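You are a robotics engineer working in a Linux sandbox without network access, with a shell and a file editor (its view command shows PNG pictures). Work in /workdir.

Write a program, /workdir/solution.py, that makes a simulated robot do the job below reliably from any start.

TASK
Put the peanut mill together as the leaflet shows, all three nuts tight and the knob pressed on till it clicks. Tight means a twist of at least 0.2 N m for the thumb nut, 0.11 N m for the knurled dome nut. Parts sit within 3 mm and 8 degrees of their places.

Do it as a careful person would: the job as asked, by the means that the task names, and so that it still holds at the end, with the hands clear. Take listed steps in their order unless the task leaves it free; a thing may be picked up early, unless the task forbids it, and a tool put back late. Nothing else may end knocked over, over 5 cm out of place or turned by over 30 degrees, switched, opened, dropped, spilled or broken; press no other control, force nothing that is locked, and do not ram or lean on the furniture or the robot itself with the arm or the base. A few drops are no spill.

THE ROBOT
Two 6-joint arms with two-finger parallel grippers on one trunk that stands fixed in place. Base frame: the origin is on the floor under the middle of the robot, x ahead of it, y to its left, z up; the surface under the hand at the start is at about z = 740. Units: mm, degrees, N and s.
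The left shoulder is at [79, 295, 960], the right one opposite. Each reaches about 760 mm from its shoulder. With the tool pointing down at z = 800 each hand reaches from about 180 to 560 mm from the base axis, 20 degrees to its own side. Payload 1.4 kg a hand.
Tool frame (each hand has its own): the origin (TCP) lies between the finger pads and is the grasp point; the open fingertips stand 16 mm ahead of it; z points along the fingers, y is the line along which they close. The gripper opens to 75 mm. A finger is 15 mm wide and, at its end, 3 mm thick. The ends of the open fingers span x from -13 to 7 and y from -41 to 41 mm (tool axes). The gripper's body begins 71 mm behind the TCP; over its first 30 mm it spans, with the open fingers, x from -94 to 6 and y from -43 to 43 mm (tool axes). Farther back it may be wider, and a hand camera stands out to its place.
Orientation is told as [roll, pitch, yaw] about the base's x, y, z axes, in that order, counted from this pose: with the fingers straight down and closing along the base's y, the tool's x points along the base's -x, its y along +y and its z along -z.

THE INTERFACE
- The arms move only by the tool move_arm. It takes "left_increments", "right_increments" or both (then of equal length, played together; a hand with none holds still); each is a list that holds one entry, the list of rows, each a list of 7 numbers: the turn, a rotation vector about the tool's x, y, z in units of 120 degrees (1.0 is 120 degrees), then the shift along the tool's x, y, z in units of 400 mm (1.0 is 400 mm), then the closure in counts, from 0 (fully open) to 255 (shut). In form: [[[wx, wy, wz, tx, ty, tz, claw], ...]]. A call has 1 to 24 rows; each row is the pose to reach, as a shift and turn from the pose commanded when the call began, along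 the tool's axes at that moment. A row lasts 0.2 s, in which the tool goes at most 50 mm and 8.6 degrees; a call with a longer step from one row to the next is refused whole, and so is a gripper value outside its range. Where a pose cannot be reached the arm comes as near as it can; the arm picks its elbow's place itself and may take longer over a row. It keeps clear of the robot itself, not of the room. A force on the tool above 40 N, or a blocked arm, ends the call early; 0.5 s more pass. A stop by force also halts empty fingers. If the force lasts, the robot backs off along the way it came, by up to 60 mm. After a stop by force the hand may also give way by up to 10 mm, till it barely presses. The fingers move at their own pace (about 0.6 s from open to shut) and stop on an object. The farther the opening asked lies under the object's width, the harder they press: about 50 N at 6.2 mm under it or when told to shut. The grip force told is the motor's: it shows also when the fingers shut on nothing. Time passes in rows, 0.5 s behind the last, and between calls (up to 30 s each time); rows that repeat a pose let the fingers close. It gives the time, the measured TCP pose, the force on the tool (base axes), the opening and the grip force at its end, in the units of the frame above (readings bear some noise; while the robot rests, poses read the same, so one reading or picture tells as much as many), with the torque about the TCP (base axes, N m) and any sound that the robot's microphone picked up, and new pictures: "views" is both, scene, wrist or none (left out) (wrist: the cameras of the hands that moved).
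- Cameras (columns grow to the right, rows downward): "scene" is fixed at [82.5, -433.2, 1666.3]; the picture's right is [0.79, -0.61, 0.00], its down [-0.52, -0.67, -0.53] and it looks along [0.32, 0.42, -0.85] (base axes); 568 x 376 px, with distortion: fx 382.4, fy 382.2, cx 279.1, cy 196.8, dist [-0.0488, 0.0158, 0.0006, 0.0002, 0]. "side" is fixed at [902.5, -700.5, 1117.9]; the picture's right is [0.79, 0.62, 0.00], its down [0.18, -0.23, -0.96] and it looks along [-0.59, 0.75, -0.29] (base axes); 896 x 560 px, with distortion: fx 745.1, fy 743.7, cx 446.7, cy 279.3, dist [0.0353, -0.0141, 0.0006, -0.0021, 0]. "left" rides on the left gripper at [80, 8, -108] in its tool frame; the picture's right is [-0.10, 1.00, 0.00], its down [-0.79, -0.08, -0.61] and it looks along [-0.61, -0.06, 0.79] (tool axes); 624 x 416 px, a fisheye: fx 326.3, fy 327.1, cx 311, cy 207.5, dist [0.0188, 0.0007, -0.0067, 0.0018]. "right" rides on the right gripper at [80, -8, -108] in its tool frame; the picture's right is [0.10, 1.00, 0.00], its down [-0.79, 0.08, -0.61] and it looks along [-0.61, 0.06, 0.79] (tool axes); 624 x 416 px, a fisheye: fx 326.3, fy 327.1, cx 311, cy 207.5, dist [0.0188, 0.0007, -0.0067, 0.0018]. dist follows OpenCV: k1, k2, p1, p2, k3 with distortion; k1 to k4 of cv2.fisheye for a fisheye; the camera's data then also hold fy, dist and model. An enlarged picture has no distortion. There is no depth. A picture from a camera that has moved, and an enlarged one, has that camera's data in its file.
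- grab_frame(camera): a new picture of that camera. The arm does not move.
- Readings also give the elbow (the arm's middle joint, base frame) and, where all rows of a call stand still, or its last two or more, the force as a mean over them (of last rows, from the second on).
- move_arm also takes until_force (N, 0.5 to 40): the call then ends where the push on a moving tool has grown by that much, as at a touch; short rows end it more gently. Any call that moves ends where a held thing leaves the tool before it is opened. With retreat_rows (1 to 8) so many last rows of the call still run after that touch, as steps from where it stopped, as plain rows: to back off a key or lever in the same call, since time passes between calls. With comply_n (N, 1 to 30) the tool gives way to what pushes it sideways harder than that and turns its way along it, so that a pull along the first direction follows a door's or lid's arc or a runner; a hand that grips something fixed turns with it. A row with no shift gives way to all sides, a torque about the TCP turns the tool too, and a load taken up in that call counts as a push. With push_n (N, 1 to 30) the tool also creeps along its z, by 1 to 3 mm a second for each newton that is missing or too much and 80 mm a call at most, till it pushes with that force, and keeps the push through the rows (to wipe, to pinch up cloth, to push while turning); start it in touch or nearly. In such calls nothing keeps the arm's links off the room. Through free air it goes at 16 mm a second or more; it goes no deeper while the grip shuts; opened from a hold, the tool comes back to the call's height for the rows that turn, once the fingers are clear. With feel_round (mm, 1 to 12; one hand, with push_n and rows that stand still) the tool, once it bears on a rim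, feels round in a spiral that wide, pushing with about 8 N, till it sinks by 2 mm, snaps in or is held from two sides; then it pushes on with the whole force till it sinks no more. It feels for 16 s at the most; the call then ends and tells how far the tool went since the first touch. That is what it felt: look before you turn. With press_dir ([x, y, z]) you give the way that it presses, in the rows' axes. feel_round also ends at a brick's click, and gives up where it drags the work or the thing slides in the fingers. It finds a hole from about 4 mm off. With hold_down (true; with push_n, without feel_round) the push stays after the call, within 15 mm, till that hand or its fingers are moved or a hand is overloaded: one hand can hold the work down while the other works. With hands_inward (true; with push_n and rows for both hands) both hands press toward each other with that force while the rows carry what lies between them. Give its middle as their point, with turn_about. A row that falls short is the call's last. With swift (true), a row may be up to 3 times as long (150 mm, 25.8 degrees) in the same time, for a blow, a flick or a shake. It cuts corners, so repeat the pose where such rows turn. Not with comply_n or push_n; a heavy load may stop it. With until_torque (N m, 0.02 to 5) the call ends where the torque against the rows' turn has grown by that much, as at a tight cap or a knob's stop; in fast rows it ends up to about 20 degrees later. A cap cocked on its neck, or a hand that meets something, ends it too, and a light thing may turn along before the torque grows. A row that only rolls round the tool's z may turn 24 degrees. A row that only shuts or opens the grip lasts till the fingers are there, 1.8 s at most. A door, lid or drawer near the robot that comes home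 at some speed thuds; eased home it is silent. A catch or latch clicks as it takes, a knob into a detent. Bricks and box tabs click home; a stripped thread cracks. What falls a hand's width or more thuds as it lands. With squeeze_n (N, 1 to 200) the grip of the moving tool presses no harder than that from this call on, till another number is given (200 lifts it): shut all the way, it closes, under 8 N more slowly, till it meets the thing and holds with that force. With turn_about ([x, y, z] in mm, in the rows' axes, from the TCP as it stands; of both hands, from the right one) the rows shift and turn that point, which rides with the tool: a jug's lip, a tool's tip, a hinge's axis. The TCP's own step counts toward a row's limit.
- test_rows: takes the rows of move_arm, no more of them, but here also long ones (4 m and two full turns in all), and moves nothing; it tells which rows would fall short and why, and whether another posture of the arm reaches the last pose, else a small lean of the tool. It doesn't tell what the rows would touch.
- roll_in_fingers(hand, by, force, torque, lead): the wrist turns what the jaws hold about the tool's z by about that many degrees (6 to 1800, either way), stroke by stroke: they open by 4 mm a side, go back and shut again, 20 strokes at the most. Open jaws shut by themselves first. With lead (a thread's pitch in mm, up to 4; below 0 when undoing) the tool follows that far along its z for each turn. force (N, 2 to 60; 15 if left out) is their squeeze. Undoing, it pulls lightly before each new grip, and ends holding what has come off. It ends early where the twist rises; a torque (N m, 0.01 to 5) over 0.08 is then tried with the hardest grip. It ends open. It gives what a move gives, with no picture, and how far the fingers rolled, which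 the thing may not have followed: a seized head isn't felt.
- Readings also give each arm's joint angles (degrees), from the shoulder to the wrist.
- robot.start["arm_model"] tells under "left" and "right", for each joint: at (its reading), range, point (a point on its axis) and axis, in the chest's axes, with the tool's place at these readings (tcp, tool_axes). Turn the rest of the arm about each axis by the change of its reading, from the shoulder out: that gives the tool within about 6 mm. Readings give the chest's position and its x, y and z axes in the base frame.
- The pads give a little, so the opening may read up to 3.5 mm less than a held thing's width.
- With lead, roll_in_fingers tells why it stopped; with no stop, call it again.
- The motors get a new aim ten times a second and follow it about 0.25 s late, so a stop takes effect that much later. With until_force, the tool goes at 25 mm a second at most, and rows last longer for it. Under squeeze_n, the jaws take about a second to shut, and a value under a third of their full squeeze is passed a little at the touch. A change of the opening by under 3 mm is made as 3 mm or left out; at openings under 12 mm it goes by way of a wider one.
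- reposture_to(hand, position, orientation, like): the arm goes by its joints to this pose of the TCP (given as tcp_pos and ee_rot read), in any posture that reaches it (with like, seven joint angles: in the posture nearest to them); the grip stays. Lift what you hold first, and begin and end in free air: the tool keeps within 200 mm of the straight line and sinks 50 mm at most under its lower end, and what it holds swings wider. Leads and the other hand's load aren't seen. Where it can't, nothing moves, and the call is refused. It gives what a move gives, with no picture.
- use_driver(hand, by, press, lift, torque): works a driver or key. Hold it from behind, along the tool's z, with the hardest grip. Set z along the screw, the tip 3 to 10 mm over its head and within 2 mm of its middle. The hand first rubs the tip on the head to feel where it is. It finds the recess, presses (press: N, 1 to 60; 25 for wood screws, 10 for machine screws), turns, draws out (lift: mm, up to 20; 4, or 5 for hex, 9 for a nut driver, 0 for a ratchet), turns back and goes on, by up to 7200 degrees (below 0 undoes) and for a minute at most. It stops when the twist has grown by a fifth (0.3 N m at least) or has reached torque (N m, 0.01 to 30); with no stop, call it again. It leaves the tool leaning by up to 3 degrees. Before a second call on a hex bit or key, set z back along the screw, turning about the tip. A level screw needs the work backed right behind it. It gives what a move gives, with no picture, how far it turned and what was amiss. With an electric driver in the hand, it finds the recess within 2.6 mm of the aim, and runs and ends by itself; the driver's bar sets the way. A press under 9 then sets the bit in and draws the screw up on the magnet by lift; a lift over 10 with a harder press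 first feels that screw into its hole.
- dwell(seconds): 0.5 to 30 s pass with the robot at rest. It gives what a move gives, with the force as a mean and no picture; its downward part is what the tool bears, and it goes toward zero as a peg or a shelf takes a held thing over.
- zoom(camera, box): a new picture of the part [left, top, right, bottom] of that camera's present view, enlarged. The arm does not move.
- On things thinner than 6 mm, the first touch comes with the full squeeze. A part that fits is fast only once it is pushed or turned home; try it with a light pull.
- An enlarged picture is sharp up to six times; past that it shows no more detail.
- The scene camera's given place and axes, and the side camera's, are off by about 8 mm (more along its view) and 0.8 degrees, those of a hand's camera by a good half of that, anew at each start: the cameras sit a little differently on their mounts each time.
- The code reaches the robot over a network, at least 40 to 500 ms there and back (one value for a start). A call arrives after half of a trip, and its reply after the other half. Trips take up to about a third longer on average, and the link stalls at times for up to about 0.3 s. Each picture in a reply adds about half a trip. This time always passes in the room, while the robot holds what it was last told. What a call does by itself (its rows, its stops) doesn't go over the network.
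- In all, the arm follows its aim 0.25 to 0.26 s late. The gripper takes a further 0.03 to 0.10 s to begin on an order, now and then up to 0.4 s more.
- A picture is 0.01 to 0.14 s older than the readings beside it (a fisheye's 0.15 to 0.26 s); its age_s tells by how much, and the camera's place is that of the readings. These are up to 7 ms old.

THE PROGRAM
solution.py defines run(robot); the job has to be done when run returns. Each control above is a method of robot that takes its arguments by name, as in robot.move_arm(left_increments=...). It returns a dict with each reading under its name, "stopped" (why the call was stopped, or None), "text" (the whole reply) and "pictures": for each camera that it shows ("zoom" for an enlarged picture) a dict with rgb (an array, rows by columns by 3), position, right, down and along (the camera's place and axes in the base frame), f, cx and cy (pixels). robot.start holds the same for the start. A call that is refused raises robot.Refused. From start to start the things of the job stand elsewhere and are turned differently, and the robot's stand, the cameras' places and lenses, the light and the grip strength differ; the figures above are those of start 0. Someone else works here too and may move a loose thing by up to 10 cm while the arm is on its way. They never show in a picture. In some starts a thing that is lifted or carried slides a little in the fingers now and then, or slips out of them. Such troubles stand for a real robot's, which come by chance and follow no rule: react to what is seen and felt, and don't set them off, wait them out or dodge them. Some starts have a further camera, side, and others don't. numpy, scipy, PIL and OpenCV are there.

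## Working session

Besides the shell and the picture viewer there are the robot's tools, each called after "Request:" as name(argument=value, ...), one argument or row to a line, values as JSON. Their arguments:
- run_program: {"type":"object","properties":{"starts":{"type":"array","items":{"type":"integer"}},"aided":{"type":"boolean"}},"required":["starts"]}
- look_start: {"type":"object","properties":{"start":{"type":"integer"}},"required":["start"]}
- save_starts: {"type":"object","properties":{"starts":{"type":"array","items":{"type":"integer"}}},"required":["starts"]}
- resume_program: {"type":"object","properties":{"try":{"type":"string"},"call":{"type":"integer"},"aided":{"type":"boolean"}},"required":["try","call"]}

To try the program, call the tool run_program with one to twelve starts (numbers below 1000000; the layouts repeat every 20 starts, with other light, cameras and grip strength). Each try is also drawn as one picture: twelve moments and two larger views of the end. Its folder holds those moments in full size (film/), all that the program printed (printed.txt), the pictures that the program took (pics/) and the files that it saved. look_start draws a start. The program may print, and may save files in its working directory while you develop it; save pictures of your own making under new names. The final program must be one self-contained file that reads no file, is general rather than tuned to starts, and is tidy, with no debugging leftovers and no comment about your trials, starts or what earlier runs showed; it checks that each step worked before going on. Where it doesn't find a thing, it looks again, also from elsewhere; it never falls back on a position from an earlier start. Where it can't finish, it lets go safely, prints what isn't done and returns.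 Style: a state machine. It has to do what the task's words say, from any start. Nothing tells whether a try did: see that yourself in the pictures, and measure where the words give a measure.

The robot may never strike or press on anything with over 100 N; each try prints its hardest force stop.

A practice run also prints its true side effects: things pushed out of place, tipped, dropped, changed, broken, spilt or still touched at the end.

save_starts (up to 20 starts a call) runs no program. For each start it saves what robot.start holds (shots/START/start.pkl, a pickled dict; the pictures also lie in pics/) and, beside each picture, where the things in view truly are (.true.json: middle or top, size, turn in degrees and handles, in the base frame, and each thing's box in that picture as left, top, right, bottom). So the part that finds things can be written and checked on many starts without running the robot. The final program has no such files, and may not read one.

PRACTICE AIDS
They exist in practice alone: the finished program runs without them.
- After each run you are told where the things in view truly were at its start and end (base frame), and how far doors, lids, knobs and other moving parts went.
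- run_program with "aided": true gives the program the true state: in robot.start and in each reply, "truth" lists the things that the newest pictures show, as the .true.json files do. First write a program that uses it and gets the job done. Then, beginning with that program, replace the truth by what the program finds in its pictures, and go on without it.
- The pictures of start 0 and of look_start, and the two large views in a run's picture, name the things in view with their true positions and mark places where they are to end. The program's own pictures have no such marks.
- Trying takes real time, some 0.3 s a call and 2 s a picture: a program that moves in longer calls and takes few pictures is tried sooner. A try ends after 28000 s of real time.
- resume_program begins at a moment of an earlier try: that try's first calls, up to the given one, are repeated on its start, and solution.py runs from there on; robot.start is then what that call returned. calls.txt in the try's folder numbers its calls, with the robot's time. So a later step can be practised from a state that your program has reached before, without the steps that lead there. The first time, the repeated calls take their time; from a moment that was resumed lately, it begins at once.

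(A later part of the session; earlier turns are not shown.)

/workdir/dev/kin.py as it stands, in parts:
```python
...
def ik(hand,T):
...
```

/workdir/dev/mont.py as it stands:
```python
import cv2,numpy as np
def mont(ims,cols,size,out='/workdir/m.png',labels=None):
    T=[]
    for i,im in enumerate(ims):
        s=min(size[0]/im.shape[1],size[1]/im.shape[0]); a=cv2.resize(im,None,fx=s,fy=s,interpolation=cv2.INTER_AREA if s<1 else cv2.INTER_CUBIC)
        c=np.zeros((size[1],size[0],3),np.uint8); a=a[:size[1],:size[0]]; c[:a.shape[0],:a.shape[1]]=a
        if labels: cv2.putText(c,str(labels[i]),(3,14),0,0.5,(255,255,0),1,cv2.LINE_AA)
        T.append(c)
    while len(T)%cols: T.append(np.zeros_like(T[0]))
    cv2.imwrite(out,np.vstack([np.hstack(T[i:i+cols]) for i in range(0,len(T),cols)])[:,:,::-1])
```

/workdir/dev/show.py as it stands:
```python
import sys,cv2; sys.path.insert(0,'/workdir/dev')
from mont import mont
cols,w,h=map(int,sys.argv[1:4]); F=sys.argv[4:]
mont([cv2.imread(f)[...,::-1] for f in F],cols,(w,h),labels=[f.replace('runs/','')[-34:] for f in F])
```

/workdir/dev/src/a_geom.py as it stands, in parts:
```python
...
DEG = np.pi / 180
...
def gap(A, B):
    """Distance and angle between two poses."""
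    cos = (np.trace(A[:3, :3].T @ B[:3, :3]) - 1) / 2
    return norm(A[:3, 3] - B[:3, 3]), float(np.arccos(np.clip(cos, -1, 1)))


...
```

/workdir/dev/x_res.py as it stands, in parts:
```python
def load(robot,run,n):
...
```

Request:
run_program(
  starts=[20,22,23,25,27,28,29,30,32,33,38,39],
  aided=true,
)

```text
start 20: the program ran to its end; ended at 122 s after 96 calls; force stops 0; side effects: none; picture: runs/018_start20/film.png
truly, at the start (base frame, mm): mill stand middle [440.0, -6.0, 798.0], turned 48.0 degrees; catch cup middle [404.0, 483.0, 767.0], turned -3.0 degrees; mill deck middle [560.0, 325.0, 761.0], turned -90.0 degrees; burr ring middle [475.0, 253.0, 759.0], turned -90.0 degrees; burr shaft middle [480.0, 320.0, 809.0], turned -90.0 degrees; feed auger middle [338.0, 299.0, 764.0], turned -79.0 degrees; seal ring middle [375.0, 387.0, 760.0], turned -90.0 degrees; mill hopper middle [557.0, -314.0, 774.0], turned 66.0 degrees; hopper lid middle [439.0, -218.0, 761.0], turned -88.0 degrees; crank spacer middle [331.0, -261.0, 760.0], turned -88.0 degrees; mill crank middle [384.0, -399.0, 752.0], turned -2.0 degrees; thumb nut middle [431.0, 325.0, 756.0], turned -33.0 degrees; thumb nut middle [334.0, -163.0, 752.0], turned 99.0 degrees; knurled dome nut middle [432.0, -338.0, 758.0], turned 89.0 degrees; crank knob middle [408.0, -290.0, 768.0], turned -97.0 degrees; crank board middle [436.0, -278.0, 749.0], turned -88.0 degrees
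truly, at the end (base frame, mm): mill stand middle [440.0, -6.0, 798.0], turned 48.0 degrees; catch cup middle [404.0, 483.0, 767.0], turned -3.0 degrees; mill deck middle [560.0, 325.0, 761.0], turned -90.0 degrees; burr ring middle [475.0, 253.0, 759.0], turned -90.0 degrees; burr shaft middle [480.0, 320.0, 809.0], turned -90.0 degrees; feed auger middle [338.0, 299.0, 764.0], turned -79.0 degrees; seal ring middle [375.0, 387.0, 760.0], turned -90.0 degrees; mill hopper middle [557.0, -314.0, 774.0], turned 66.0 degrees; hopper lid middle [439.0, -218.0, 761.0], turned -88.0 degrees; crank spacer middle [331.0, -261.0, 760.0], turned -88.0 degrees; mill crank middle [384.0, -399.0, 752.0], turned -2.0 degrees; thumb nut middle [431.0, 325.0, 756.0], turned -33.0 degrees; thumb nut middle [334.0, -163.0, 752.0], turned 99.0 degrees; knurled dome nut middle [432.0, -338.0, 758.0], turned 89.0 degrees; crank knob middle [408.0, -290.0, 768.0], turned -97.0 degrees; burr board middle [460.0, 325.0, 749.0], turned -90.0 degrees
12 0.93 [-10.64   1.9 ]

start 22: the program ran to its end; ended at 143 s after 96 calls; force stops 0; side effects: none; picture: runs/018_start22/film.png
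truly, at the start (base frame, mm): mill stand middle [587.0, -16.0, 798.0], turned -97.0 degrees; catch cup middle [526.0, 450.0, 767.0], turned 56.0 degrees; mill deck middle [726.0, 266.0, 761.0], turned 108.0 degrees; burr ring middle [459.0, 268.0, 756.0], turned 149.0 degrees; burr shaft middle [630.0, 270.0, 809.0], turned -90.0 degrees; feed auger middle [568.0, 133.0, 750.0], turned 5.0 degrees; seal ring middle [525.0, 337.0, 760.0], turned -90.0 degrees; mill hopper middle [749.0, -388.0, 774.0], turned -55.0 degrees; hopper lid middle [601.0, -238.0, 761.0], turned -26.0 degrees; crank spacer middle [505.0, -305.0, 760.0], turned -90.0 degrees; mill crank middle [508.0, -453.0, 758.0], turned -125.0 degrees; thumb nut middle [575.0, 257.0, 756.0], turned -176.0 degrees; thumb nut middle [494.0, -241.0, 756.0], turned -45.0 degrees; knurled dome nut middle [619.0, -448.0, 753.0], turned 10.0 degrees; crank knob middle [555.0, -379.0, 768.0], turned 77.0 degrees; burr board middle [610.0, 275.0, 749.0], turned -90.0 degrees
truly, at the end (base frame, mm): mill stand middle [587.0, -16.0, 798.0], turned -97.0 degrees; catch cup middle [526.0, 450.0, 767.0], turned 56.0 degrees; mill deck middle [726.0, 266.0, 761.0], turned 108.0 degrees; burr ring middle [459.0, 268.0, 756.0], turned 149.0 degrees; burr shaft middle [630.0, 270.0, 809.0], turned -90.0 degrees; feed auger middle [568.0, 133.0, 750.0], turned 5.0 degrees; seal ring middle [525.0, 337.0, 760.0], turned -90.0 degrees; mill hopper middle [749.0, -388.0, 774.0], turned -55.0 degrees; hopper lid middle [601.0, -238.0, 761.0], turned -26.0 degrees; crank spacer middle [505.0, -305.0, 760.0], turned -90.0 degrees; mill crank middle [508.0, -453.0, 758.0], turned -125.0 degrees; thumb nut middle [575.0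, 257.0, 756.0], turned -176.0 degrees; thumb nut middle [494.0, -241.0, 756.0], turned -45.0 degrees; knurled dome nut middle [619.0, -448.0, 753.0], turned 10.0 degrees; crank knob middle [555.0, -379.0, 768.0], turned 77.0 degrees; crank board middle [610.0, -325.0, 749.0], turned -90.0 degrees
12 0.91 [-10.95  -1.94]

start 23: the program ran to its end; ended at 141 s after 96 calls; force stops 0; side effects: none; picture: runs/018_start23/film.png
truly, at the start (base frame, mm): mill stand middle [430.0, -149.0, 798.0], turned 85.0 degrees; catch cup middle [451.0, 257.0, 776.0], turned -90.0 degrees; mill deck middle [560.0, 175.0, 761.0], turned -90.0 degrees; burr ring middle [489.0, 80.0, 759.0], turned 5.0 degrees; burr shaft middle [480.0, 170.0, 809.0], turned -90.0 degrees; feed auger middle [289.0, 257.0, 750.0], turned 94.0 degrees; seal ring middle [375.0, 237.0, 760.0], turned -90.0 degrees; mill hopper middle [557.0, -425.0, 774.0], turned -90.0 degrees; hopper lid middle [465.0, -365.0, 761.0], turned -90.0 degrees; crank spacer middle [355.0, -405.0, 760.0], turned -90.0 degrees; mill crank middle [382.0, -475.0, 766.0], turned -23.0 degrees; thumb nut middle [417.0, 92.0, 756.0], turned 138.0 degrees; thumb nut middle [338.0, -317.0, 756.0], turned -62.0 degrees; knurled dome nut middle [408.0, -619.0, 749.0], turned -114.0 degrees; crank knob middle [570.0, -609.0, 759.0], turned -138.0 degrees; crank board middle [460.0, -425.0, 749.0], turned -90.0 degrees
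truly, at the end (base frame, mm): mill stand middle [430.0, -149.0, 798.0], turned 85.0 degrees; catch cup middle [451.0, 257.0, 776.0], turned -90.0 degrees; mill deck middle [560.0, 175.0, 761.0], turned -90.0 degrees; burr ring middle [489.0, 80.0, 759.0], turned 5.0 degrees; burr shaft middle [480.0, 170.0, 809.0], turned -90.0 degrees; feed auger middle [289.0, 257.0, 750.0], turned 94.0 degrees; seal ring middle [375.0, 237.0, 760.0], turned -90.0 degrees; mill hopper middle [557.0, -425.0, 774.0], turned -90.0 degrees; hopper lid middle [465.0, -365.0, 761.0], turned -90.0 degrees; crank spacer middle [355.0, -405.0, 760.0], turned -90.0 degrees; mill crank middle [382.0, -475.0, 766.0], turned -23.0 degrees; thumb nut middle [417.0, 92.0, 756.0], turned 138.0 degrees; thumb nut middle [338.0, -317.0, 756.0], turned -62.0 degrees; knurled dome nut middle [408.0, -619.0, 749.0], turned -114.0 degrees; crank knob middle [570.0, -609.0, 759.0], turned -138.0 degrees; crank board middle [460.0, -425.0, 749.0], turned -90.0 degrees
12 0.9 [2.21 4.32]

start 25: the program ran to its end; ended at 166 s after 96 calls; force stops 0; side effects: none; picture: runs/018_start25/film.png
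truly, at the start (base frame, mm): mill stand middle [578.0, -9.0, 798.0], turned -4.0 degrees; catch cup middle [551.0, 422.0, 767.0], turned -158.0 degrees; mill deck middle [681.0, 219.0, 761.0], turned -67.0 degrees; burr ring middle [567.0, 159.0, 757.0], turned -111.0 degrees; burr shaft middle [580.0, 270.0, 809.0], turned -90.0 degrees; feed auger middle [529.0, 254.0, 764.0], turned 106.0 degrees; seal ring middle [475.0, 337.0, 760.0], turned -90.0 degrees; mill hopper middle [657.0, -325.0, 774.0], turned -90.0 degrees; hopper lid middle [565.0, -265.0, 761.0], turned -90.0 degrees; crank spacer middle [455.0, -305.0, 760.0], turned -90.0 degrees; mill crank middle [563.0, -487.0, 751.0], turned -58.0 degrees; thumb nut middle [454.0, 224.0, 756.0], turned 58.0 degrees; thumb nut middle [440.0, -207.0, 751.0], turned 13.0 degrees; knurled dome nut middle [573.0, -361.0, 758.0], turned -180.0 degrees; crank knob middle [493.0, -513.0, 759.0], turned 8.0 degrees; crank board middle [560.0, -325.0, 749.0], turned -90.0 degrees
truly, at the end (base frame, mm): mill stand middle [578.0, -9.0, 798.0], turned -4.0 degrees; catch cup middle [551.0, 422.0, 767.0], turned -158.0 degrees; mill deck middle [681.0, 219.0, 761.0], turned -67.0 degrees; burr ring middle [567.0, 159.0, 757.0], turned -111.0 degrees; burr shaft middle [580.0, 270.0, 809.0], turned -90.0 degrees; feed auger middle [529.0, 254.0, 764.0], turned 106.0 degrees; seal ring middle [475.0, 337.0, 760.0], turned -90.0 degrees; mill hopper middle [657.0, -325.0, 774.0], turned -90.0 degrees; hopper lid middle [565.0, -265.0, 761.0], turned -90.0 degrees; crank spacer middle [455.0, -305.0, 760.0], turned -90.0 degrees; mill crank middle [563.0, -487.0, 751.0], turned -58.0 degrees; thumb nut middle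 [454.0, 224.0, 756.0], turned 58.0 degrees; thumb nut middle [440.0, -207.0, 751.0], turned 13.0 degrees; knurled dome nut middle [573.0, -361.0, 758.0], turned -180.0 degrees; crank knob middle [493.0, -513.0, 759.0], turned 8.0 degrees; crank board middle [560.0, -325.0, 749.0], turned -90.0 degrees
12 0.92 [-8.47 -0.94]

start 27: the program ran to its end; ended at 132 s after 96 calls; force stops 0; side effects: none; picture: runs/018_start27/film.png
truly, at the start (base frame, mm): mill stand middle [530.0, -101.0, 798.0], turned 34.0 degrees; catch cup middle [419.0, 393.0, 767.0], turned 162.0 degrees; mill deck middle [602.0, 284.0, 761.0], turned 161.0 degrees; burr ring middle [312.0, 165.0, 757.0], turned -126.0 degrees; burr shaft middle [480.0, 220.0, 809.0], turned -90.0 degrees; feed auger middle [619.0, 200.0, 750.0], turned 92.0 degrees; seal ring middle [375.0, 287.0, 760.0], turned -90.0 degrees; mill hopper middle [578.0, -403.0, 774.0], turned -96.0 degrees; hopper lid middle [487.0, -340.0, 761.0], turned -81.0 degrees; crank spacer middle [355.0, -355.0, 760.0], turned -90.0 degrees; mill crank middle [400.0, -421.0, 769.0], turned -90.0 degrees; thumb nut middle [453.0, 161.0, 756.0], turned -133.0 degrees; thumb nut middle [310.0, -429.0, 750.0], turned 69.0 degrees; knurled dome nut middle [458.0, -494.0, 753.0], turned 31.0 degrees; crank knob middle [426.0, -552.0, 759.0], turned -121.0 degrees; burr board middle [460.0, 225.0, 749.0], turned -90.0 degrees
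truly, at the end (base frame, mm): mill stand middle [530.0, -101.0, 798.0], turned 34.0 degrees; catch cup middle [419.0, 393.0, 767.0], turned 162.0 degrees; mill deck middle [602.0, 284.0, 761.0], turned 161.0 degrees; burr ring middle [312.0, 165.0, 757.0], turned -126.0 degrees; burr shaft middle [480.0, 220.0, 809.0], turned -90.0 degrees; feed auger middle [619.0, 200.0, 750.0], turned 92.0 degrees; seal ring middle [375.0, 287.0, 760.0], turned -90.0 degrees; mill hopper middle [578.0, -403.0, 774.0], turned -96.0 degrees; hopper lid middle [487.0, -340.0, 761.0], turned -81.0 degrees; crank spacer middle [355.0, -355.0, 760.0], turned -90.0 degrees; mill crank middle [400.0, -421.0, 769.0], turned -90.0 degrees; thumb nut middle [453.0, 161.0, 756.0], turned -133.0 degrees; thumb nut middle [310.0, -429.0, 750.0], turned 69.0 degrees; knurled dome nut middle [458.0, -494.0, 753.0], turned 31.0 degrees; crank knob middle [426.0, -552.0, 759.0], turned -121.0 degrees; crank board middle [460.0, -375.0, 749.0], turned -90.0 degrees
12 0.8 [12.66  5.46]

start 28: the program ran to its end; ended at 133 s after 96 calls; force stops 0; side effects: none; picture: runs/018_start28/film.png
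truly, at the start (base frame, mm): mill stand middle [483.0, -91.0, 798.0], turned -65.0 degrees; catch cup middle [592.0, 338.0, 767.0], turned -120.0 degrees; mill deck middle [610.0, 175.0, 761.0], turned -90.0 degrees; burr ring middle [359.0, 241.0, 756.0], turned -13.0 degrees; burr shaft middle [530.0, 170.0, 809.0], turned -90.0 degrees; feed auger middle [377.0, 173.0, 764.0], turned -37.0 degrees; seal ring middle [425.0, 237.0, 760.0], turned -90.0 degrees; mill hopper middle [617.0, -422.0, 774.0], turned -87.0 degrees; hopper lid middle [407.0, -317.0, 759.0], turned 98.0 degrees; crank spacer middle [414.0, -413.0, 760.0], turned -87.0 degrees; mill crank middle [464.0, -517.0, 760.0], turned -174.0 degrees; thumb nut middle [454.0, 101.0, 756.0], turned -44.0 degrees; thumb nut middle [371.0, -458.0, 750.0], turned -141.0 degrees; knurled dome nut middle [560.0, -532.0, 758.0], turned 163.0 degrees; crank knob middle [463.0, -582.0, 759.0], turned -9.0 degrees; crank board middle [520.0, -427.0, 749.0], turned -87.0 degrees
truly, at the end (base frame, mm): mill stand middle [483.0, -91.0, 798.0], turned -65.0 degrees; catch cup middle [592.0, 338.0, 767.0], turned -120.0 degrees; mill deck middle [610.0, 175.0, 761.0], turned -90.0 degrees; burr ring middle [359.0, 241.0, 756.0], turned -13.0 degrees; burr shaft middle [530.0, 170.0, 809.0], turned -90.0 degrees; feed auger middle [377.0, 173.0, 764.0], turned -37.0 degrees; seal ring middle [425.0, 237.0, 760.0], turned -90.0 degrees; mill hopper middle [617.0, -422.0, 774.0], turned -87.0 degrees; hopper lid middle [407.0, -317.0, 759.0], turned 98.0 degrees; crank spacer middle [414.0, -413.0, 760.0], turned -87.0 degrees; mill crank middle [464.0, -517.0, 760.0], turned -174.0 degrees; thumb nut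 middle [454.0, 101.0, 756.0], turned -44.0 degrees; thumb nut middle [371.0, -458.0, 750.0], turned -141.0 degrees; knurled dome nut middle [560.0, -532.0, 758.0], turned 163.0 degrees; crank knob middle [463.0, -582.0, 759.0], turned -9.0 degrees; crank board middle [520.0, -427.0, 749.0], turned -87.0 degrees
12 0.9 [ 9.44 -6.99]

start 29: the program ran to its end; ended at 162 s after 96 calls; force stops 0; side effects: none; picture: runs/018_start29/film.png
truly, at the start (base frame, mm): mill stand middle [573.0, -28.0, 798.0], turned 46.0 degrees; catch cup middle [572.0, 402.0, 772.0], turned 44.0 degrees; mill deck middle [660.0, 275.0, 761.0], turned -90.0 degrees; burr ring middle [478.0, 241.0, 759.0], turned 140.0 degrees; burr shaft middle [580.0, 270.0, 809.0], turned -90.0 degrees; feed auger middle [424.0, 225.0, 764.0], turned -92.0 degrees; seal ring middle [475.0, 337.0, 760.0], turned -90.0 degrees; mill hopper middle [690.0, -350.0, 774.0], turned -51.0 degrees; hopper lid middle [565.0, -265.0, 761.0], turned -90.0 degrees; crank spacer middle [455.0, -305.0, 760.0], turned -90.0 degrees; mill crank middle [479.0, -374.0, 760.0], turned 173.0 degrees; thumb nut middle [523.0, 187.0, 756.0], turned -179.0 degrees; thumb nut middle [560.0, -205.0, 750.0], turned -87.0 degrees; knurled dome nut middle [517.0, -494.0, 749.0], turned -101.0 degrees; crank knob middle [575.0, -340.0, 768.0], turned -90.0 degrees; crank board middle [560.0, -325.0, 749.0], turned -90.0 degrees
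truly, at the end (base frame, mm): mill stand middle [573.0, -28.0, 798.0], turned 46.0 degrees; catch cup middle [572.0, 402.0, 772.0], turned 44.0 degrees; mill deck middle [660.0, 275.0, 761.0], turned -90.0 degrees; burr ring middle [478.0, 241.0, 759.0], turned 140.0 degrees; burr shaft middle [580.0, 270.0, 809.0], turned -90.0 degrees; feed auger middle [424.0, 225.0, 764.0], turned -92.0 degrees; seal ring middle [475.0, 337.0, 760.0], turned -90.0 degrees; mill hopper middle [690.0, -350.0, 774.0], turned -51.0 degrees; hopper lid middle [565.0, -265.0, 761.0], turned -90.0 degrees; crank spacer middle [455.0, -305.0, 760.0], turned -90.0 degrees; mill crank middle [479.0, -374.0, 760.0], turned 173.0 degrees; thumb nut middle [523.0, 187.0, 756.0], turned -179.0 degrees; thumb nut middle [560.0, -205.0, 750.0], turned -87.0 degrees; knurled dome nut middle [517.0, -494.0, 749.0], turned -101.0 degrees; crank knob middle [575.0, -340.0, 768.0], turned -90.0 degrees; crank board middle [560.0, -325.0, 749.0], turned -90.0 degrees
12 0.9 [0.23 2.05]

start 30: the program ran to its end; ended at 150 s after 96 calls; force stops 0; side effects: none; picture: runs/018_start30/film.png
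truly, at the start (base frame, mm): mill stand middle [530.0, 18.0, 798.0], turned -59.0 degrees; catch cup middle [585.0, 411.0, 771.0], turned -85.0 degrees; mill deck middle [660.0, 275.0, 761.0], turned -90.0 degrees; burr ring middle [575.0, 203.0, 759.0], turned -90.0 degrees; burr shaft middle [580.0, 270.0, 809.0], turned -90.0 degrees; feed auger middle [392.0, 249.0, 750.0], turned 96.0 degrees; seal ring middle [475.0, 337.0, 760.0], turned -90.0 degrees; mill hopper middle [659.0, -425.0, 774.0], turned -109.0 degrees; hopper lid middle [542.0, -290.0, 761.0], turned -11.0 degrees; crank spacer middle [455.0, -290.0, 760.0], turned -105.0 degrees; mill crank middle [496.0, -443.0, 753.0], turned 162.0 degrees; thumb nut middle [513.0, 234.0, 756.0], turned 89.0 degrees; thumb nut middle [429.0, -355.0, 756.0], turned -44.0 degrees; knurled dome nut middle [545.0, -414.0, 758.0], turned -105.0 degrees; crank knob middle [533.0, -359.0, 768.0], turned 33.0 degrees; crank board middle [551.0, -338.0, 749.0], turned -105.0 degrees
truly, at the end (base frame, mm): mill stand middle [530.0, 18.0, 798.0], turned -59.0 degrees; catch cup middle [585.0, 411.0, 771.0], turned -85.0 degrees; mill deck middle [660.0, 275.0, 761.0], turned -90.0 degrees; burr ring middle [575.0, 203.0, 759.0], turned -90.0 degrees; burr shaft middle [580.0, 270.0, 809.0], turned -90.0 degrees; feed auger middle [392.0, 249.0, 750.0], turned 96.0 degrees; seal ring middle [475.0, 337.0, 760.0], turned -90.0 degrees; mill hopper middle [659.0, -425.0, 774.0], turned -109.0 degrees; hopper lid middle [542.0, -290.0, 761.0], turned -11.0 degrees; crank spacer middle [455.0, -290.0, 760.0], turned -105.0 degrees; mill crank middle [496.0, -443.0, 753.0], turned 162.0 degrees; thumb nut middle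 [513.0, 234.0, 756.0], turned 89.0 degrees; thumb nut middle [429.0, -355.0, 756.0], turned -44.0 degrees; knurled dome nut middle [545.0, -414.0, 758.0], turned -105.0 degrees; crank knob middle [533.0, -359.0, 768.0], turned 33.0 degrees; crank board middle [551.0, -338.0, 749.0], turned -105.0 degrees
12 0.91 [ 0.   -6.82]

start 32: the program ran to its end; ended at 133 s after 96 calls; force stops 0; side effects: none; picture: runs/018_start32/film.png
truly, at the start (base frame, mm): mill stand middle [618.0, 27.0, 798.0], turned 84.0 degrees; catch cup middle [520.0, 431.0, 767.0], turned 120.0 degrees; mill deck middle [705.0, 300.0, 760.0], turned 73.0 degrees; burr ring middle [503.0, 203.0, 759.0], turned 19.0 degrees; burr shaft middle [580.0, 270.0, 809.0], turned -90.0 degrees; feed auger middle [572.0, 225.0, 764.0], turned 142.0 degrees; seal ring middle [475.0, 337.0, 760.0], turned -90.0 degrees; mill hopper middle [681.0, -360.0, 774.0], turned -151.0 degrees; hopper lid middle [550.0, -234.0, 761.0], turned -99.0 degrees; crank spacer middle [431.0, -305.0, 760.0], turned -90.0 degrees; mill crank middle [453.0, -417.0, 765.0], turned 27.0 degrees; thumb nut middle [433.0, 206.0, 756.0], turned -178.0 degrees; thumb nut middle [413.0, -207.0, 752.0], turned -179.0 degrees; knurled dome nut middle [649.0, -491.0, 749.0], turned 81.0 degrees; crank knob middle [487.0, -357.0, 768.0], turned 87.0 degrees; crank board middle [536.0, -325.0, 749.0], turned -90.0 degrees
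truly, at the end (base frame, mm): mill stand middle [618.0, 27.0, 798.0], turned 84.0 degrees; catch cup middle [520.0, 431.0, 767.0], turned 120.0 degrees; mill deck middle [705.0, 300.0, 760.0], turned 73.0 degrees; burr ring middle [503.0, 203.0, 759.0], turned 19.0 degrees; burr shaft middle [580.0, 270.0, 809.0], turned -90.0 degrees; feed auger middle [572.0, 225.0, 764.0], turned 142.0 degrees; seal ring middle [475.0, 337.0, 760.0], turned -90.0 degrees; mill hopper middle [681.0, -360.0, 774.0], turned -151.0 degrees; hopper lid middle [550.0, -234.0, 761.0], turned -99.0 degrees; crank spacer middle [431.0, -305.0, 760.0], turned -90.0 degrees; mill crank middle [453.0, -417.0, 765.0], turned 27.0 degrees; thumb nut middle [433.0, 206.0, 756.0], turned -178.0 degrees; thumb nut middle [413.0, -207.0, 752.0], turned -179.0 degrees; knurled dome nut middle [649.0, -491.0, 749.0], turned 81.0 degrees; crank knob middle [487.0, -357.0, 768.0], turned 87.0 degrees; crank board middle [536.0, -325.0, 749.0], turned -90.0 degrees
12 0.91 [-9.05 -1.15]

start 33: the program ran to its end; ended at 143 s after 96 calls; force stops 0; side effects: none; picture: runs/018_start33/film.png
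truly, at the start (base frame, mm): mill stand middle [427.0, -1.0, 798.0], turned -16.0 degrees; catch cup middle [395.0, 497.0, 767.0], turned 24.0 degrees; mill deck middle [564.0, 280.0, 761.0], turned -101.0 degrees; burr ring middle [389.0, 317.0, 759.0], turned -111.0 degrees; burr shaft middle [477.0, 324.0, 809.0], turned -89.0 degrees; feed auger middle [357.0, 189.0, 750.0], turned 1.0 degrees; seal ring middle [371.0, 389.0, 760.0], turned -89.0 degrees; mill hopper middle [557.0, -275.0, 774.0], turned -90.0 degrees; hopper lid middle [451.0, -167.0, 761.0], turned 176.0 degrees; crank spacer middle [355.0, -255.0, 760.0], turned -90.0 degrees; mill crank middle [528.0, -413.0, 751.0], turned 28.0 degrees; thumb nut middle [308.0, 295.0, 751.0], turned 20.0 degrees; thumb nut middle [327.0, -205.0, 756.0], turned 87.0 degrees; knurled dome nut middle [429.0, -424.0, 749.0], turned -77.0 degrees; crank knob middle [447.0, -314.0, 768.0], turned 123.0 degrees; crank board middle [460.0, -275.0, 749.0], turned -90.0 degrees
truly, at the end (base frame, mm): mill stand middle [427.0, -1.0, 798.0], turned -16.0 degrees; catch cup middle [395.0, 497.0, 767.0], turned 24.0 degrees; mill deck middle [564.0, 280.0, 761.0], turned -101.0 degrees; burr ring middle [389.0, 317.0, 759.0], turned -111.0 degrees; burr shaft middle [477.0, 324.0, 809.0], turned -89.0 degrees; feed auger middle [357.0, 189.0, 750.0], turned 1.0 degrees; seal ring middle [371.0, 389.0, 760.0], turned -89.0 degrees; mill hopper middle [557.0, -275.0, 774.0], turned -90.0 degrees; hopper lid middle [451.0, -167.0, 761.0], turned 176.0 degrees; crank spacer middle [355.0, -255.0, 760.0], turned -90.0 degrees; mill crank middle [528.0, -413.0, 751.0], turned 28.0 degrees; thumb nut middle [308.0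, 295.0, 751.0], turned 20.0 degrees; thumb nut middle [327.0, -205.0, 756.0], turned 87.0 degrees; knurled dome nut middle [429.0, -424.0, 749.0], turned -77.0 degrees; crank knob middle [447.0, -314.0, 768.0], turned 123.0 degrees; burr board middle [457.0, 329.0, 749.0], turned -89.0 degrees
12 0.86 [-13.65   0.82]

start 38: the program ran to its end; ended at 137 s after 96 calls; force stops 0; side effects: none; picture: runs/018_start38/film.png
truly, at the start (base frame, mm): mill stand middle [545.0, -33.0, 798.0], turned 149.0 degrees; catch cup middle [594.0, 450.0, 767.0], turned -52.0 degrees; mill deck middle [660.0, 275.0, 761.0], turned -90.0 degrees; burr ring middle [571.0, 157.0, 757.0], turned -16.0 degrees; burr shaft middle [580.0, 270.0, 809.0], turned -90.0 degrees; feed auger middle [392.0, 211.0, 750.0], turned 96.0 degrees; seal ring middle [475.0, 337.0, 760.0], turned -90.0 degrees; mill hopper middle [682.0, -369.0, 774.0], turned -129.0 degrees; hopper lid middle [548.0, -262.0, 761.0], turned 96.0 degrees; crank spacer middle [440.0, -321.0, 760.0], turned -86.0 degrees; mill crank middle [492.0, -447.0, 760.0], turned -130.0 degrees; thumb nut middle [528.0, 225.0, 756.0], turned 88.0 degrees; thumb nut middle [414.0, -413.0, 756.0], turned -39.0 degrees; knurled dome nut middle [497.0, -366.0, 758.0], turned -9.0 degrees; crank knob middle [562.0, -348.0, 768.0], turned -86.0 degrees; crank board middle [546.0, -334.0, 749.0], turned -86.0 degrees
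truly, at the end (base frame, mm): mill stand middle [545.0, -33.0, 798.0], turned 149.0 degrees; catch cup middle [594.0, 450.0, 767.0], turned -52.0 degrees; mill deck middle [660.0, 275.0, 761.0], turned -90.0 degrees; burr ring middle [571.0, 157.0, 757.0], turned -16.0 degrees; burr shaft middle [580.0, 270.0, 809.0], turned -90.0 degrees; feed auger middle [392.0, 211.0, 750.0], turned 96.0 degrees; seal ring middle [475.0, 337.0, 760.0], turned -90.0 degrees; mill hopper middle [682.0, -369.0, 774.0], turned -129.0 degrees; hopper lid middle [548.0, -262.0, 761.0], turned 96.0 degrees; crank spacer middle [440.0, -321.0, 760.0], turned -86.0 degrees; mill crank middle [492.0, -447.0, 760.0], turned -130.0 degrees; thumb nut middle [528.0, 225.0, 756.0], turned 88.0 degrees; thumb nut middle [414.0, -413.0, 756.0], turned -39.0 degrees; knurled dome nut middle [497.0, -366.0, 758.0], turned -9.0 degrees; crank knob middle [562.0, -348.0, 768.0], turned -86.0 degrees; crank board middle [546.0, -334.0, 749.0], turned -86.0 degrees
12 0.73 [6.48 0.05]

start 39: the program ran to its end; ended at 149 s after 96 calls; force stops 0; side effects: none; picture: runs/018_start39/film.png
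truly, at the start (base frame, mm): mill stand middle [549.0, -51.0, 798.0], turned -19.0 degrees; catch cup middle [487.0, 447.0, 767.0], turned 133.0 degrees; mill deck middle [613.0, 247.0, 761.0], turned -76.0 degrees; burr ring middle [500.0, 184.0, 759.0], turned -112.0 degrees; burr shaft middle [525.0, 268.0, 809.0], turned -91.0 degrees; feed auger middle [347.0, 256.0, 750.0], turned 92.0 degrees; seal ring middle [421.0, 337.0, 760.0], turned -91.0 degrees; mill hopper middle [656.0, -358.0, 774.0], turned -111.0 degrees; hopper lid middle [458.0, -211.0, 760.0], turned -90.0 degrees; crank spacer middle [405.0, -305.0, 760.0], turned -90.0 degrees; mill crank middle [404.0, -419.0, 760.0], turned 180.0 degrees; thumb nut middle [442.0, 217.0, 756.0], turned -64.0 degrees; thumb nut middle [377.0, -206.0, 751.0], turned 70.0 degrees; knurled dome nut middle [539.0, -479.0, 749.0], turned -41.0 degrees; crank knob middle [558.0, -378.0, 768.0], turned -117.0 degrees; burr board middle [505.0, 274.0, 749.0], turned -91.0 degrees
truly, at the end (base frame, mm): mill stand middle [549.0, -51.0, 798.0], turned -19.0 degrees; catch cup middle [487.0, 447.0, 767.0], turned 133.0 degrees; mill deck middle [613.0, 247.0, 761.0], turned -76.0 degrees; burr ring middle [500.0, 184.0, 759.0], turned -112.0 degrees; burr shaft middle [525.0, 268.0, 809.0], turned -91.0 degrees; feed auger middle [347.0, 256.0, 750.0], turned 92.0 degrees; seal ring middle [421.0, 337.0, 760.0], turned -91.0 degrees; mill hopper middle [656.0, -358.0, 774.0], turned -111.0 degrees; hopper lid middle [458.0, -211.0, 760.0], turned -90.0 degrees; crank spacer middle [405.0, -305.0, 760.0], turned -90.0 degrees; mill crank middle [404.0, -419.0, 760.0], turned 180.0 degrees; thumb nut middle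 [442.0, 217.0, 756.0], turned -64.0 degrees; thumb nut middle [377.0, -206.0, 751.0], turned 70.0 degrees; knurled dome nut middle [539.0, -479.0, 749.0], turned -41.0 degrees; crank knob middle [558.0, -378.0, 768.0], turned -117.0 degrees; crank board middle [510.0, -325.0, 749.0], turned -90.0 degrees
12 0.88 [-7.16 -5.61]
```

```bash
cd /workdir; ls runs/017_start1 | head -50; tail -42 runs/017_start1/calls.log | cut -c1-260
```

```text
0531_look.jpg
0536_look.jpg
0541_look.jpg
0544_look.jpg
0547_look.jpg
0550_look.jpg
0553_look.jpg
0556_look.jpg
0559_look.jpg
0572_look.jpg
0576_pre_knob.jpg
0588_knob.jpg
0594_knob.jpg
0599_knob.jpg
0605_knob.jpg
0617_knob.jpg
0622_look.jpg
0622_seated_knob.jpg
calls.log
calls.txt
crank.jpg
data.pkl
film
film.png
notes.log
pics
printed.txt
solution.py
state_572.pkl
state_610.pkl
581 967.7 r pick>settle>line 2 [555.4, -366.1, 761.1] [4.8, -42.5, -4.9] F [-1.1, -0.4, 0.8] M [0.01, -0.02, 0.0] 44.8 0.1  
582 968.9 r step>pick>jaws 2 squeeze_n=200.0 [556.7, -366.8, 761.7] [4.8, -42.8, -4.7] F [-0.6, 0.1, 0.6] M [-0.03, 0.02, 0.0] 25.1 56.6  
583 971.2 r step>pick>line 8 [554.4, -366.3, 787.3] [4.9, -42.2, -4.7] F [-0.3, -0.6, -1.4] M [-0.02, -0.03, -0.01] 25.1 55.8  
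584 976.9 r hover>travel>sweep 24 [531.4, -22.1, 979.7] [5.1, -43.5, 26.3] F [-1.1, -1.1, 0.6] M [0.02, -0.06, 0.05] 25.1 56.1  
585 978.3 r hover>travel>sweep 4 [495.9, 41.9, 985.7] [4.8, -43.9, 32.7] F [-6.4, -5.5, -2.7] M [0.01, -0.04, 0.03] 25.1 55.6  
586 981.2 l look_from>travel>sweep 11 [421.4, 140.9, 1029.1] [-2.5, -49.2, -49.4] F [-5.0, 1.6, -3.3] M [0.01, -0.07, 0.09] 74.5 0.0  
# 588 gauge sta.81 dec.97 hop.96 lid.86 spa.96 cra.81 dom.97 kno.81 bias [ 0.7 -1.4  1.2] 0.4 rel [ 3.15 -4.03 50.7 ] lean [-1.91 -0.9 ] yaw 86.2 [496, 50, 981] yaw -7 tilt 2 z [962, 1000]
589 984.5 r align>settle>line 6 [495.6, 43.6, 968.1] [5.2, -42.7, 32.3] F [0.5, 0.1, 0.2] M [-0.04, -0.02, 0.0] 25.1 55.6  
590 985.5 r align>settle>line 2 [493.3, 46.2, 959.6] [5.0, -42.5, 32.5] F [-2.0, -1.6, -0.2] M [0.01, -0.02, 0.01] 25.1 55.7  
591 986.5 r align>settle>line 2 [494.6, 47.1, 958.3] [5.2, -41.9, 32.3] F [-1.5, -0.6, -0.9] M [-0.01, -0.02, 0.01] 25.1 55.6  
592 987.6 r align>settle>line 2 [493.7, 46.2, 955.0] [5.1, -41.6, 32.4] F [0.9, 0.1, 1.0] M [0.0, 0.03, 0.0] 25.1 56.2  
# 594 gauge lid.92 cra.85 dom1.01 kno.92 bias [ 0.1 -0.9  0.9] 0.1 rel [-0.12  1.1  19.21] lean [-0.44  0.99] yaw 86.3 [493, 54, 950] yaw -7 tilt 2 z [931, 969]
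595 989.2 r align>settle>line 2 [492.7, 45.4, 953.7] [6.7, -41.3, 31.5] F [1.6, 1.9, 0.8] M [-0.01, -0.01, -0.02] 25.1 55.9  
596 990.2 r align>settle>line 2 [493.6, 44.6, 956.2] [6.7, -41.8, 31.4] F [2.6, 2.2, 0.5] M [-0.02, 0.02, -0.03] 25.1 55.8  
597 991.3 r align>settle>line 2 [493.7, 44.7, 956.3] [7.0, -41.7, 30.9] F [-0.6, -1.6, -0.9] M [0.01, 0.0, 0.02] 25.1 55.7  
# 599 gauge lid.82 cra.86 dom1.00 kno.94 bias [-0.5 -0.7  0.9] 0.1 rel [-0.73  1.88 21.03] lean [ 0.22 -0.05] yaw 86.2 [492, 54, 951] yaw -7 tilt 1 z [932, 970]
600 992.9 r align>settle>line 2 [494.3, 44.1, 956.0] [7.0, -41.7, 30.8] F [2.0, 1.6, 0.6] M [0.01, 0.02, 0.03] 25.1 56.0  
601 993.9 r align>settle>line 2 [494.3, 42.5, 955.4] [7.0, -41.6, 30.8] F [2.2, 1.3, -0.2] M [-0.02, 0.02, -0.03] 25.1 56.0  
602 994.9 r align>settle>line 2 [493.4, 42.5, 955.1] [6.9, -42.1, 31.3] F [-0.8, 0.3, 0.0] M [-0.04, 0.06, 0.02] 25.1 56.2  
603 996.0 r align>settle>line 2 [495.7, 42.3, 959.3] [7.1, -42.1, 30.8] F [-9.0, -4.9, -1.8] M [0.04, -0.04, -0.04] 25.1 56.0  
# 605 gauge lid.95 cra.80 dom1.01 kno.94 bias [-1.3 -1.   0.8] 0.1 rel [ 1.36  0.25 24.27] lean [-0.51 -0.5 ] yaw 86.2 [494, 52, 955] yaw -7 tilt 0 z [937, 974]
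606 997.8 r step>lower>line 2 [495.1, 42.9, 959.5] [6.9, -41.9, 31.0] F [-1.6, -1.6, -0.7] M [0.01, 0.02, 0.0] 25.1 55.7  
607 999.4 r step>lower>line 5 [495.0, 43.0, 957.3] [6.8, -41.8, 31.0] F [0.6, 0.0, 0.7] M [0.0, 0.03, 0.01] 25.1 55.9  
608 1001.0 r step>lower>line 5 [493.6, 43.5, 953.4] [6.8, -41.6, 31.2] F [-4.4, -3.5, -2.0] M [0.03, -0.09, 0.02] 25.1 55.9  
609 1002.0 r step>lower>line 2 [494.4, 42.9, 951.6] [6.8, -41.7, 31.1] F [-2.7, -2.0, 0.1] M [-0.03, -0.01, 0.0] 25.1 56.1  
610 1003.1 r step>lower>line 2 [495.0, 43.2, 951.0] [6.9, -41.9, 31.1] F [1.0, 0.2, 0.9] M [0.0, 0.0, 0.0] 25.1 55.4  
611 1005.8 r run>step>press 10 [490.2, 36.8, 935.1] [6.2, -38.7, 31.2] F [-6.2, -3.3, -0.7] M [0.11, -0.03, 0.07] 25.1 55.8  
612 1009.2 r run>step>press 14 [493.2, 40.1, 930.8] [7.4, -40.2, 30.4] F [0.7, -0.3, 7.0] M [0.14, 0.18, -0.04] 25.1 55.8  
613 1012.1 r run>step>press 11 [495.8, 41.1, 927.6] [7.7, -40.2, 29.7] F [0.5, -1.1, 9.2] M [0.29, 0.23, -0.02] 25.1 55.6  
614 1015.4 r run>step>press 11 [506.5, 45.8, 931.3] [9.3, -43.2, 27.3] F [0.7, -0.4, -0.4] M [0.09, -0.07, 0.0] 25.1 55.8 stopped in row 11 (right hand): the arm was blocked; the commanded pose is now the measured one stops so far: 1 / stopped in row 11 (right
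# 614 TEXT stopped in row 11 (right hand): the arm was blocked; the commanded pose is now the measured one ['stops so far: 1', 'stopped in row 11 (right hand): the arm was blocked; the commanded pose is now the measured one']
615 1016.5 r run>step>relax 2 [503.2, 42.9, 928.3] [8.8, -42.1, 27.8] F [0.3, -0.5, 0.6] M [0.1, -0.08, 0.0] 25.1 55.9  stops so far: 1
# 615 TEXT None ['stops so far: 1']
# 617 gauge lid.84 spa.96 cra.86 dom.97 kno.90 bias [ 0.4 -1.3  0.3] 0.0 rel [ 8.6  -0.48 -6.66] lean [ 5.32 -1.02] yaw 84.5 [503, 50, 924] yaw -8 tilt 8 z [904, 944]
618 1018.1 r step>let_go>relax 2 [501.3, 40.5, 928.6] [8.0, -41.3, 28.7] F [0.4, -1.2, 1.0] M [0.13, -0.02, 0.0] 25.1 56.0  stops so far: 1
# 618 TEXT None ['stops so far: 1']
619 1019.3 r step>let_go>jaws 2 squeeze_n=200 [497.3, 36.9, 923.4] [7.5, -40.0, 28.9] F [-0.8, -0.1, -0.5] M [0.02, -0.02, 0.0] 39.1 0.0  stops so far: 1
# 619 TEXT None ['stops so far: 1']
620 1021.5 r step>withdraw>line 8 [467.2, 12.6, 946.7] [6.1, -37.1, 30.1] F [1.2, 0.7, 0.0] M [0.02, -0.03, 0.05] 39.1 0.0  stops so far: 1
# 620 TEXT None ['stops so far: 1']
# 622 gauge hop.78 lid.94 spa.98 cra.91 dom1.00 bias [ 1.  -0.2  0.1] 0.1
# 622 seated knob False 0.95 [-2.16 -4.06 -3.25] [ 2.17 -1.26] [491, 47, 929] yaw -11 tilt 3 z [910, 949]
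```

View /workdir/runs/017_start1/film.png

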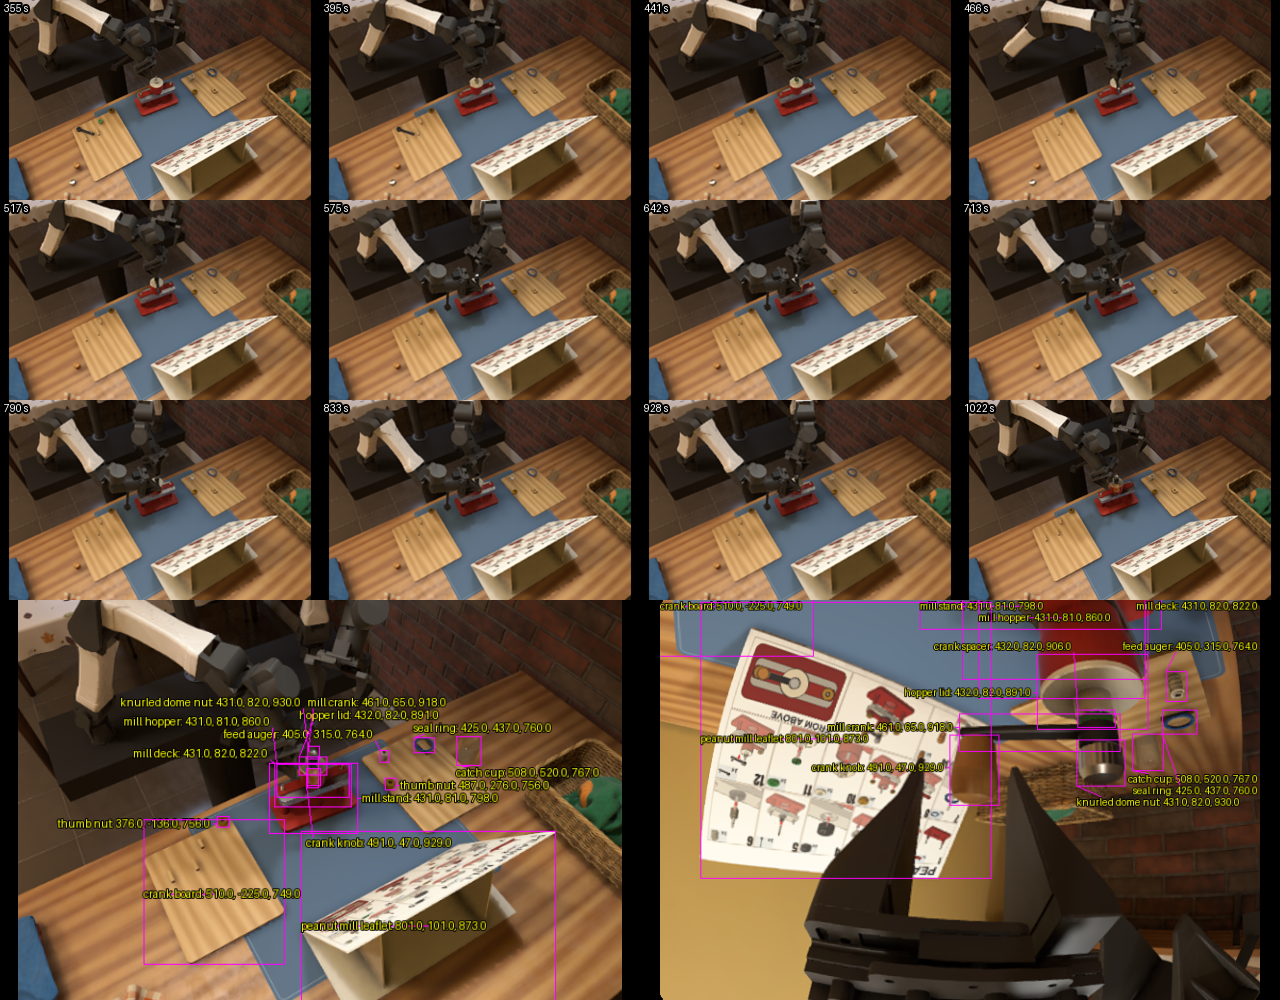

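```bash
cd /workdir; cat runs/016_start1/printed.txt | cut -c1-170 | tail -42; ls runs/017_start1/pics | tail -8; cd dev; python3 show.py 1 1248 624 ../runs/017_start1/0622_seated_knob.jpg ../runs/017_start1/0572_look.jpg
```

```text
spacer 284 406.1 lift 3.3 True [431, 81, 906] yaw -19 tilt 0 z [903, 908]
crank 325 468.8 lift 0.3 True [463, 69, 918] yaw -24 tilt 4 z [903, 933]
dome 362 524.3 lift 7.9 True [432, 82, 936] yaw 143 tilt 0 z [927, 945]
dome tilt 40 arc 10 -80
first every row is in reach
last every row is in reach
26 526 stop after 9 lift 7.4 [-0.09 -0.06  0.01] [921.0, 940.0]
Refused: row 3 steps farther than a row can; nothing moved

675_zoom.json
675_zoom.png
676_zoom.json
676_zoom.png
680_zoom.json
680_zoom.png
681_zoom.json
681_zoom.png
```

View /workdir/m.png

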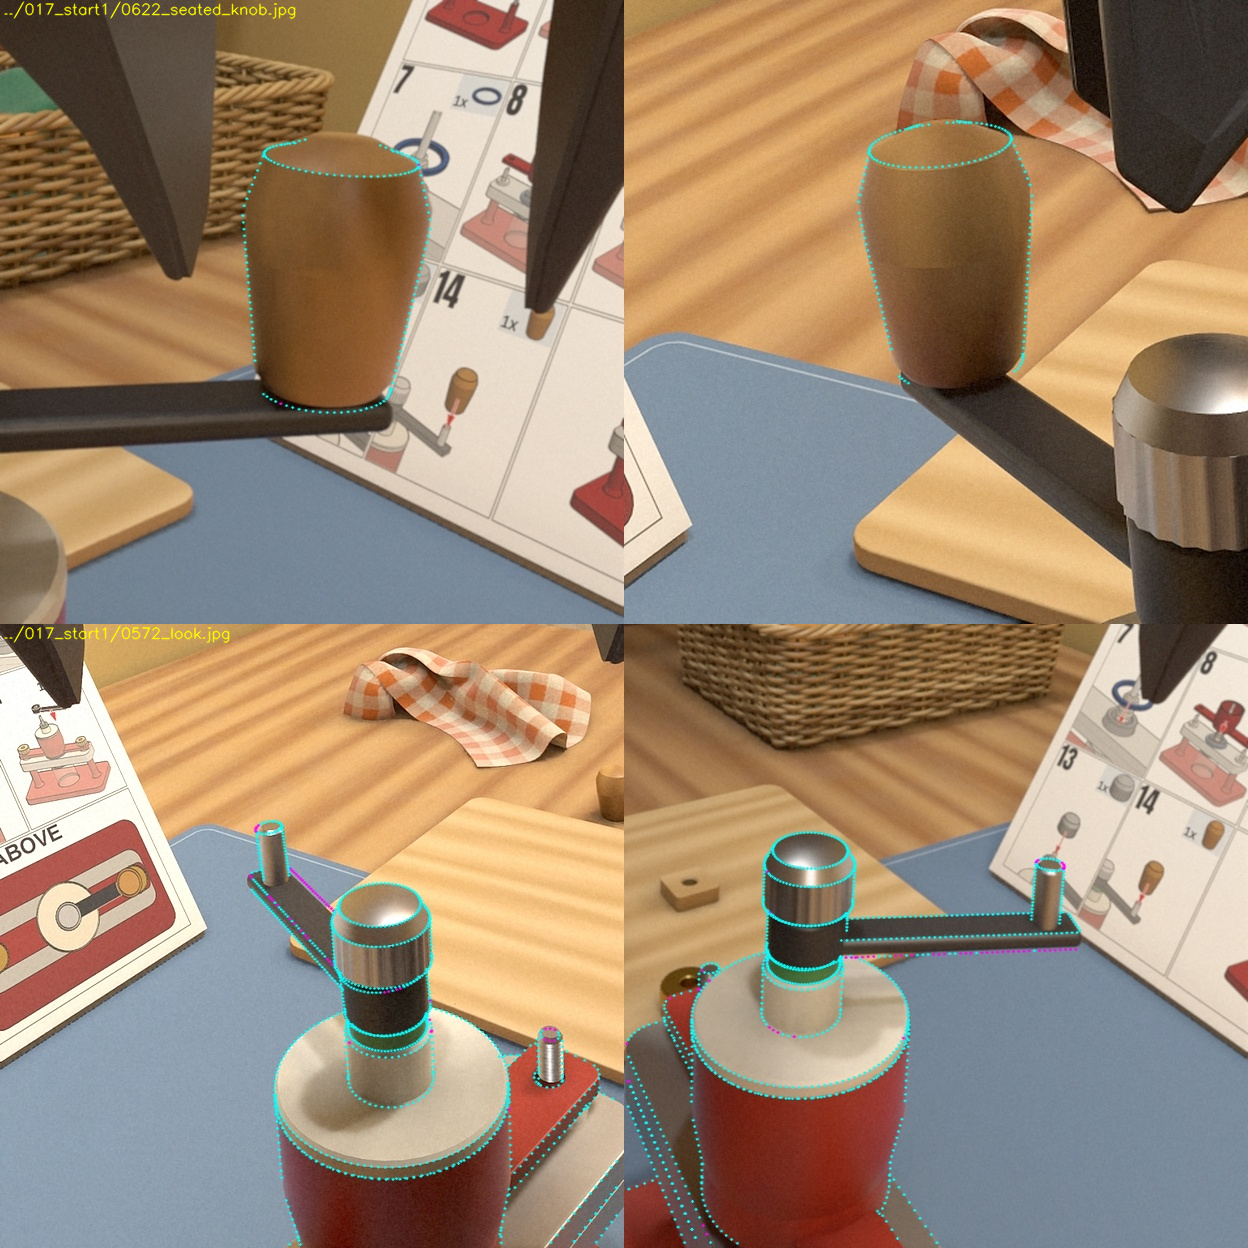

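```bash
cd /workdir/dev; cat > t15.py <<'E'
from lib import *
D=pickle.load(open('/workdir/runs/017_start1/data.pkl','rb'))
for n,h,c,r,F,M in D:
    if 609<=n<=616:
        qc,qr=kin.ik(h,c),kin.ik(h,r); print(n,(c-r)[:3,3],round(gap(c,r)[0],1),round(gap(c,r)[1]/DEG,1),qr,(qc-qr),F)
E
python3 t15.py; grep -n "61[0-5]" ../runs/017_start1/calls.txt | cut -c1-250 | tail -8; grep -h "blocked" ../runs/0*/calls.log | cut -c1-250 | head
```

```text
609 [ 2.46  0.82 -7.73] 8.2 1.0 [ 0.65  0.62  1.25  0.53 -0.05  0.08] [ 0.    0.02 -0.02  0.    0.01 -0.  ] [-2.7 -2.   0.1]
610 [  1.85   0.54 -10.13] 10.3 1.2 [ 0.65  0.62  1.26  0.53 -0.05  0.08] [ 0.    0.03 -0.01  0.    0.02  0.  ] [1.  0.2 0.9]
611 [ -4.25  -2.01 -14.92] 15.6 2.8 [ 0.64  0.64  1.26  0.56 -0.05  0.08] [ 0.01  0.03 -0.01  0.03  0.01  0.  ] [-6.2 -3.3 -0.7]
612 [-20.4  -15.81 -49.73] 56.0 9.5 [ 0.64  0.64  1.3   0.5  -0.06  0.08] [ 0.01  0.07  0.02  0.08  0.03 -0.01] [ 0.7 -0.3  7. ]
613 [-36.67 -27.81 -69.26] 83.2 14.6 [ 0.64  0.65  1.29  0.49 -0.06  0.09] [ 0.01  0.08  0.04  0.13  0.03 -0.01] [ 0.5 -1.1  9.2]
615 [3.3 2.9 3. ] 5.3 1.2 [ 0.63  0.65  1.3   0.44 -0.05  0.11] [ 0.    0.   -0.   -0.02 -0.    0.  ] [ 0.3 -0.5  0.6]
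410:410 611.5 s zoom
411:411 614.3 s move_arm
610:610 1003.1 s move_arm
611:611 1005.8 s move_arm
612:612 1009.2 s move_arm
613:613 1012.1 s move_arm
614:614 1015.4 s move_arm
615:615 1016.5 s move_arm
614 1015.4 r run>step>press 11 [506.5, 45.8, 931.3] [9.3, -43.2, 27.3] F [0.7, -0.4, -0.4] M [0.09, -0.07, 0.0] 25.1 55.8 stopped in row 11 (right hand): the arm was blocked; the commanded pose is now the measured one stops so far: 1 / stopped in row
# 614 TEXT stopped in row 11 (right hand): the arm was blocked; the commanded pose is now the measured one ['stops so far: 1', 'stopped in row 11 (right hand): the arm was blocked; the commanded pose is now the measured one']
```

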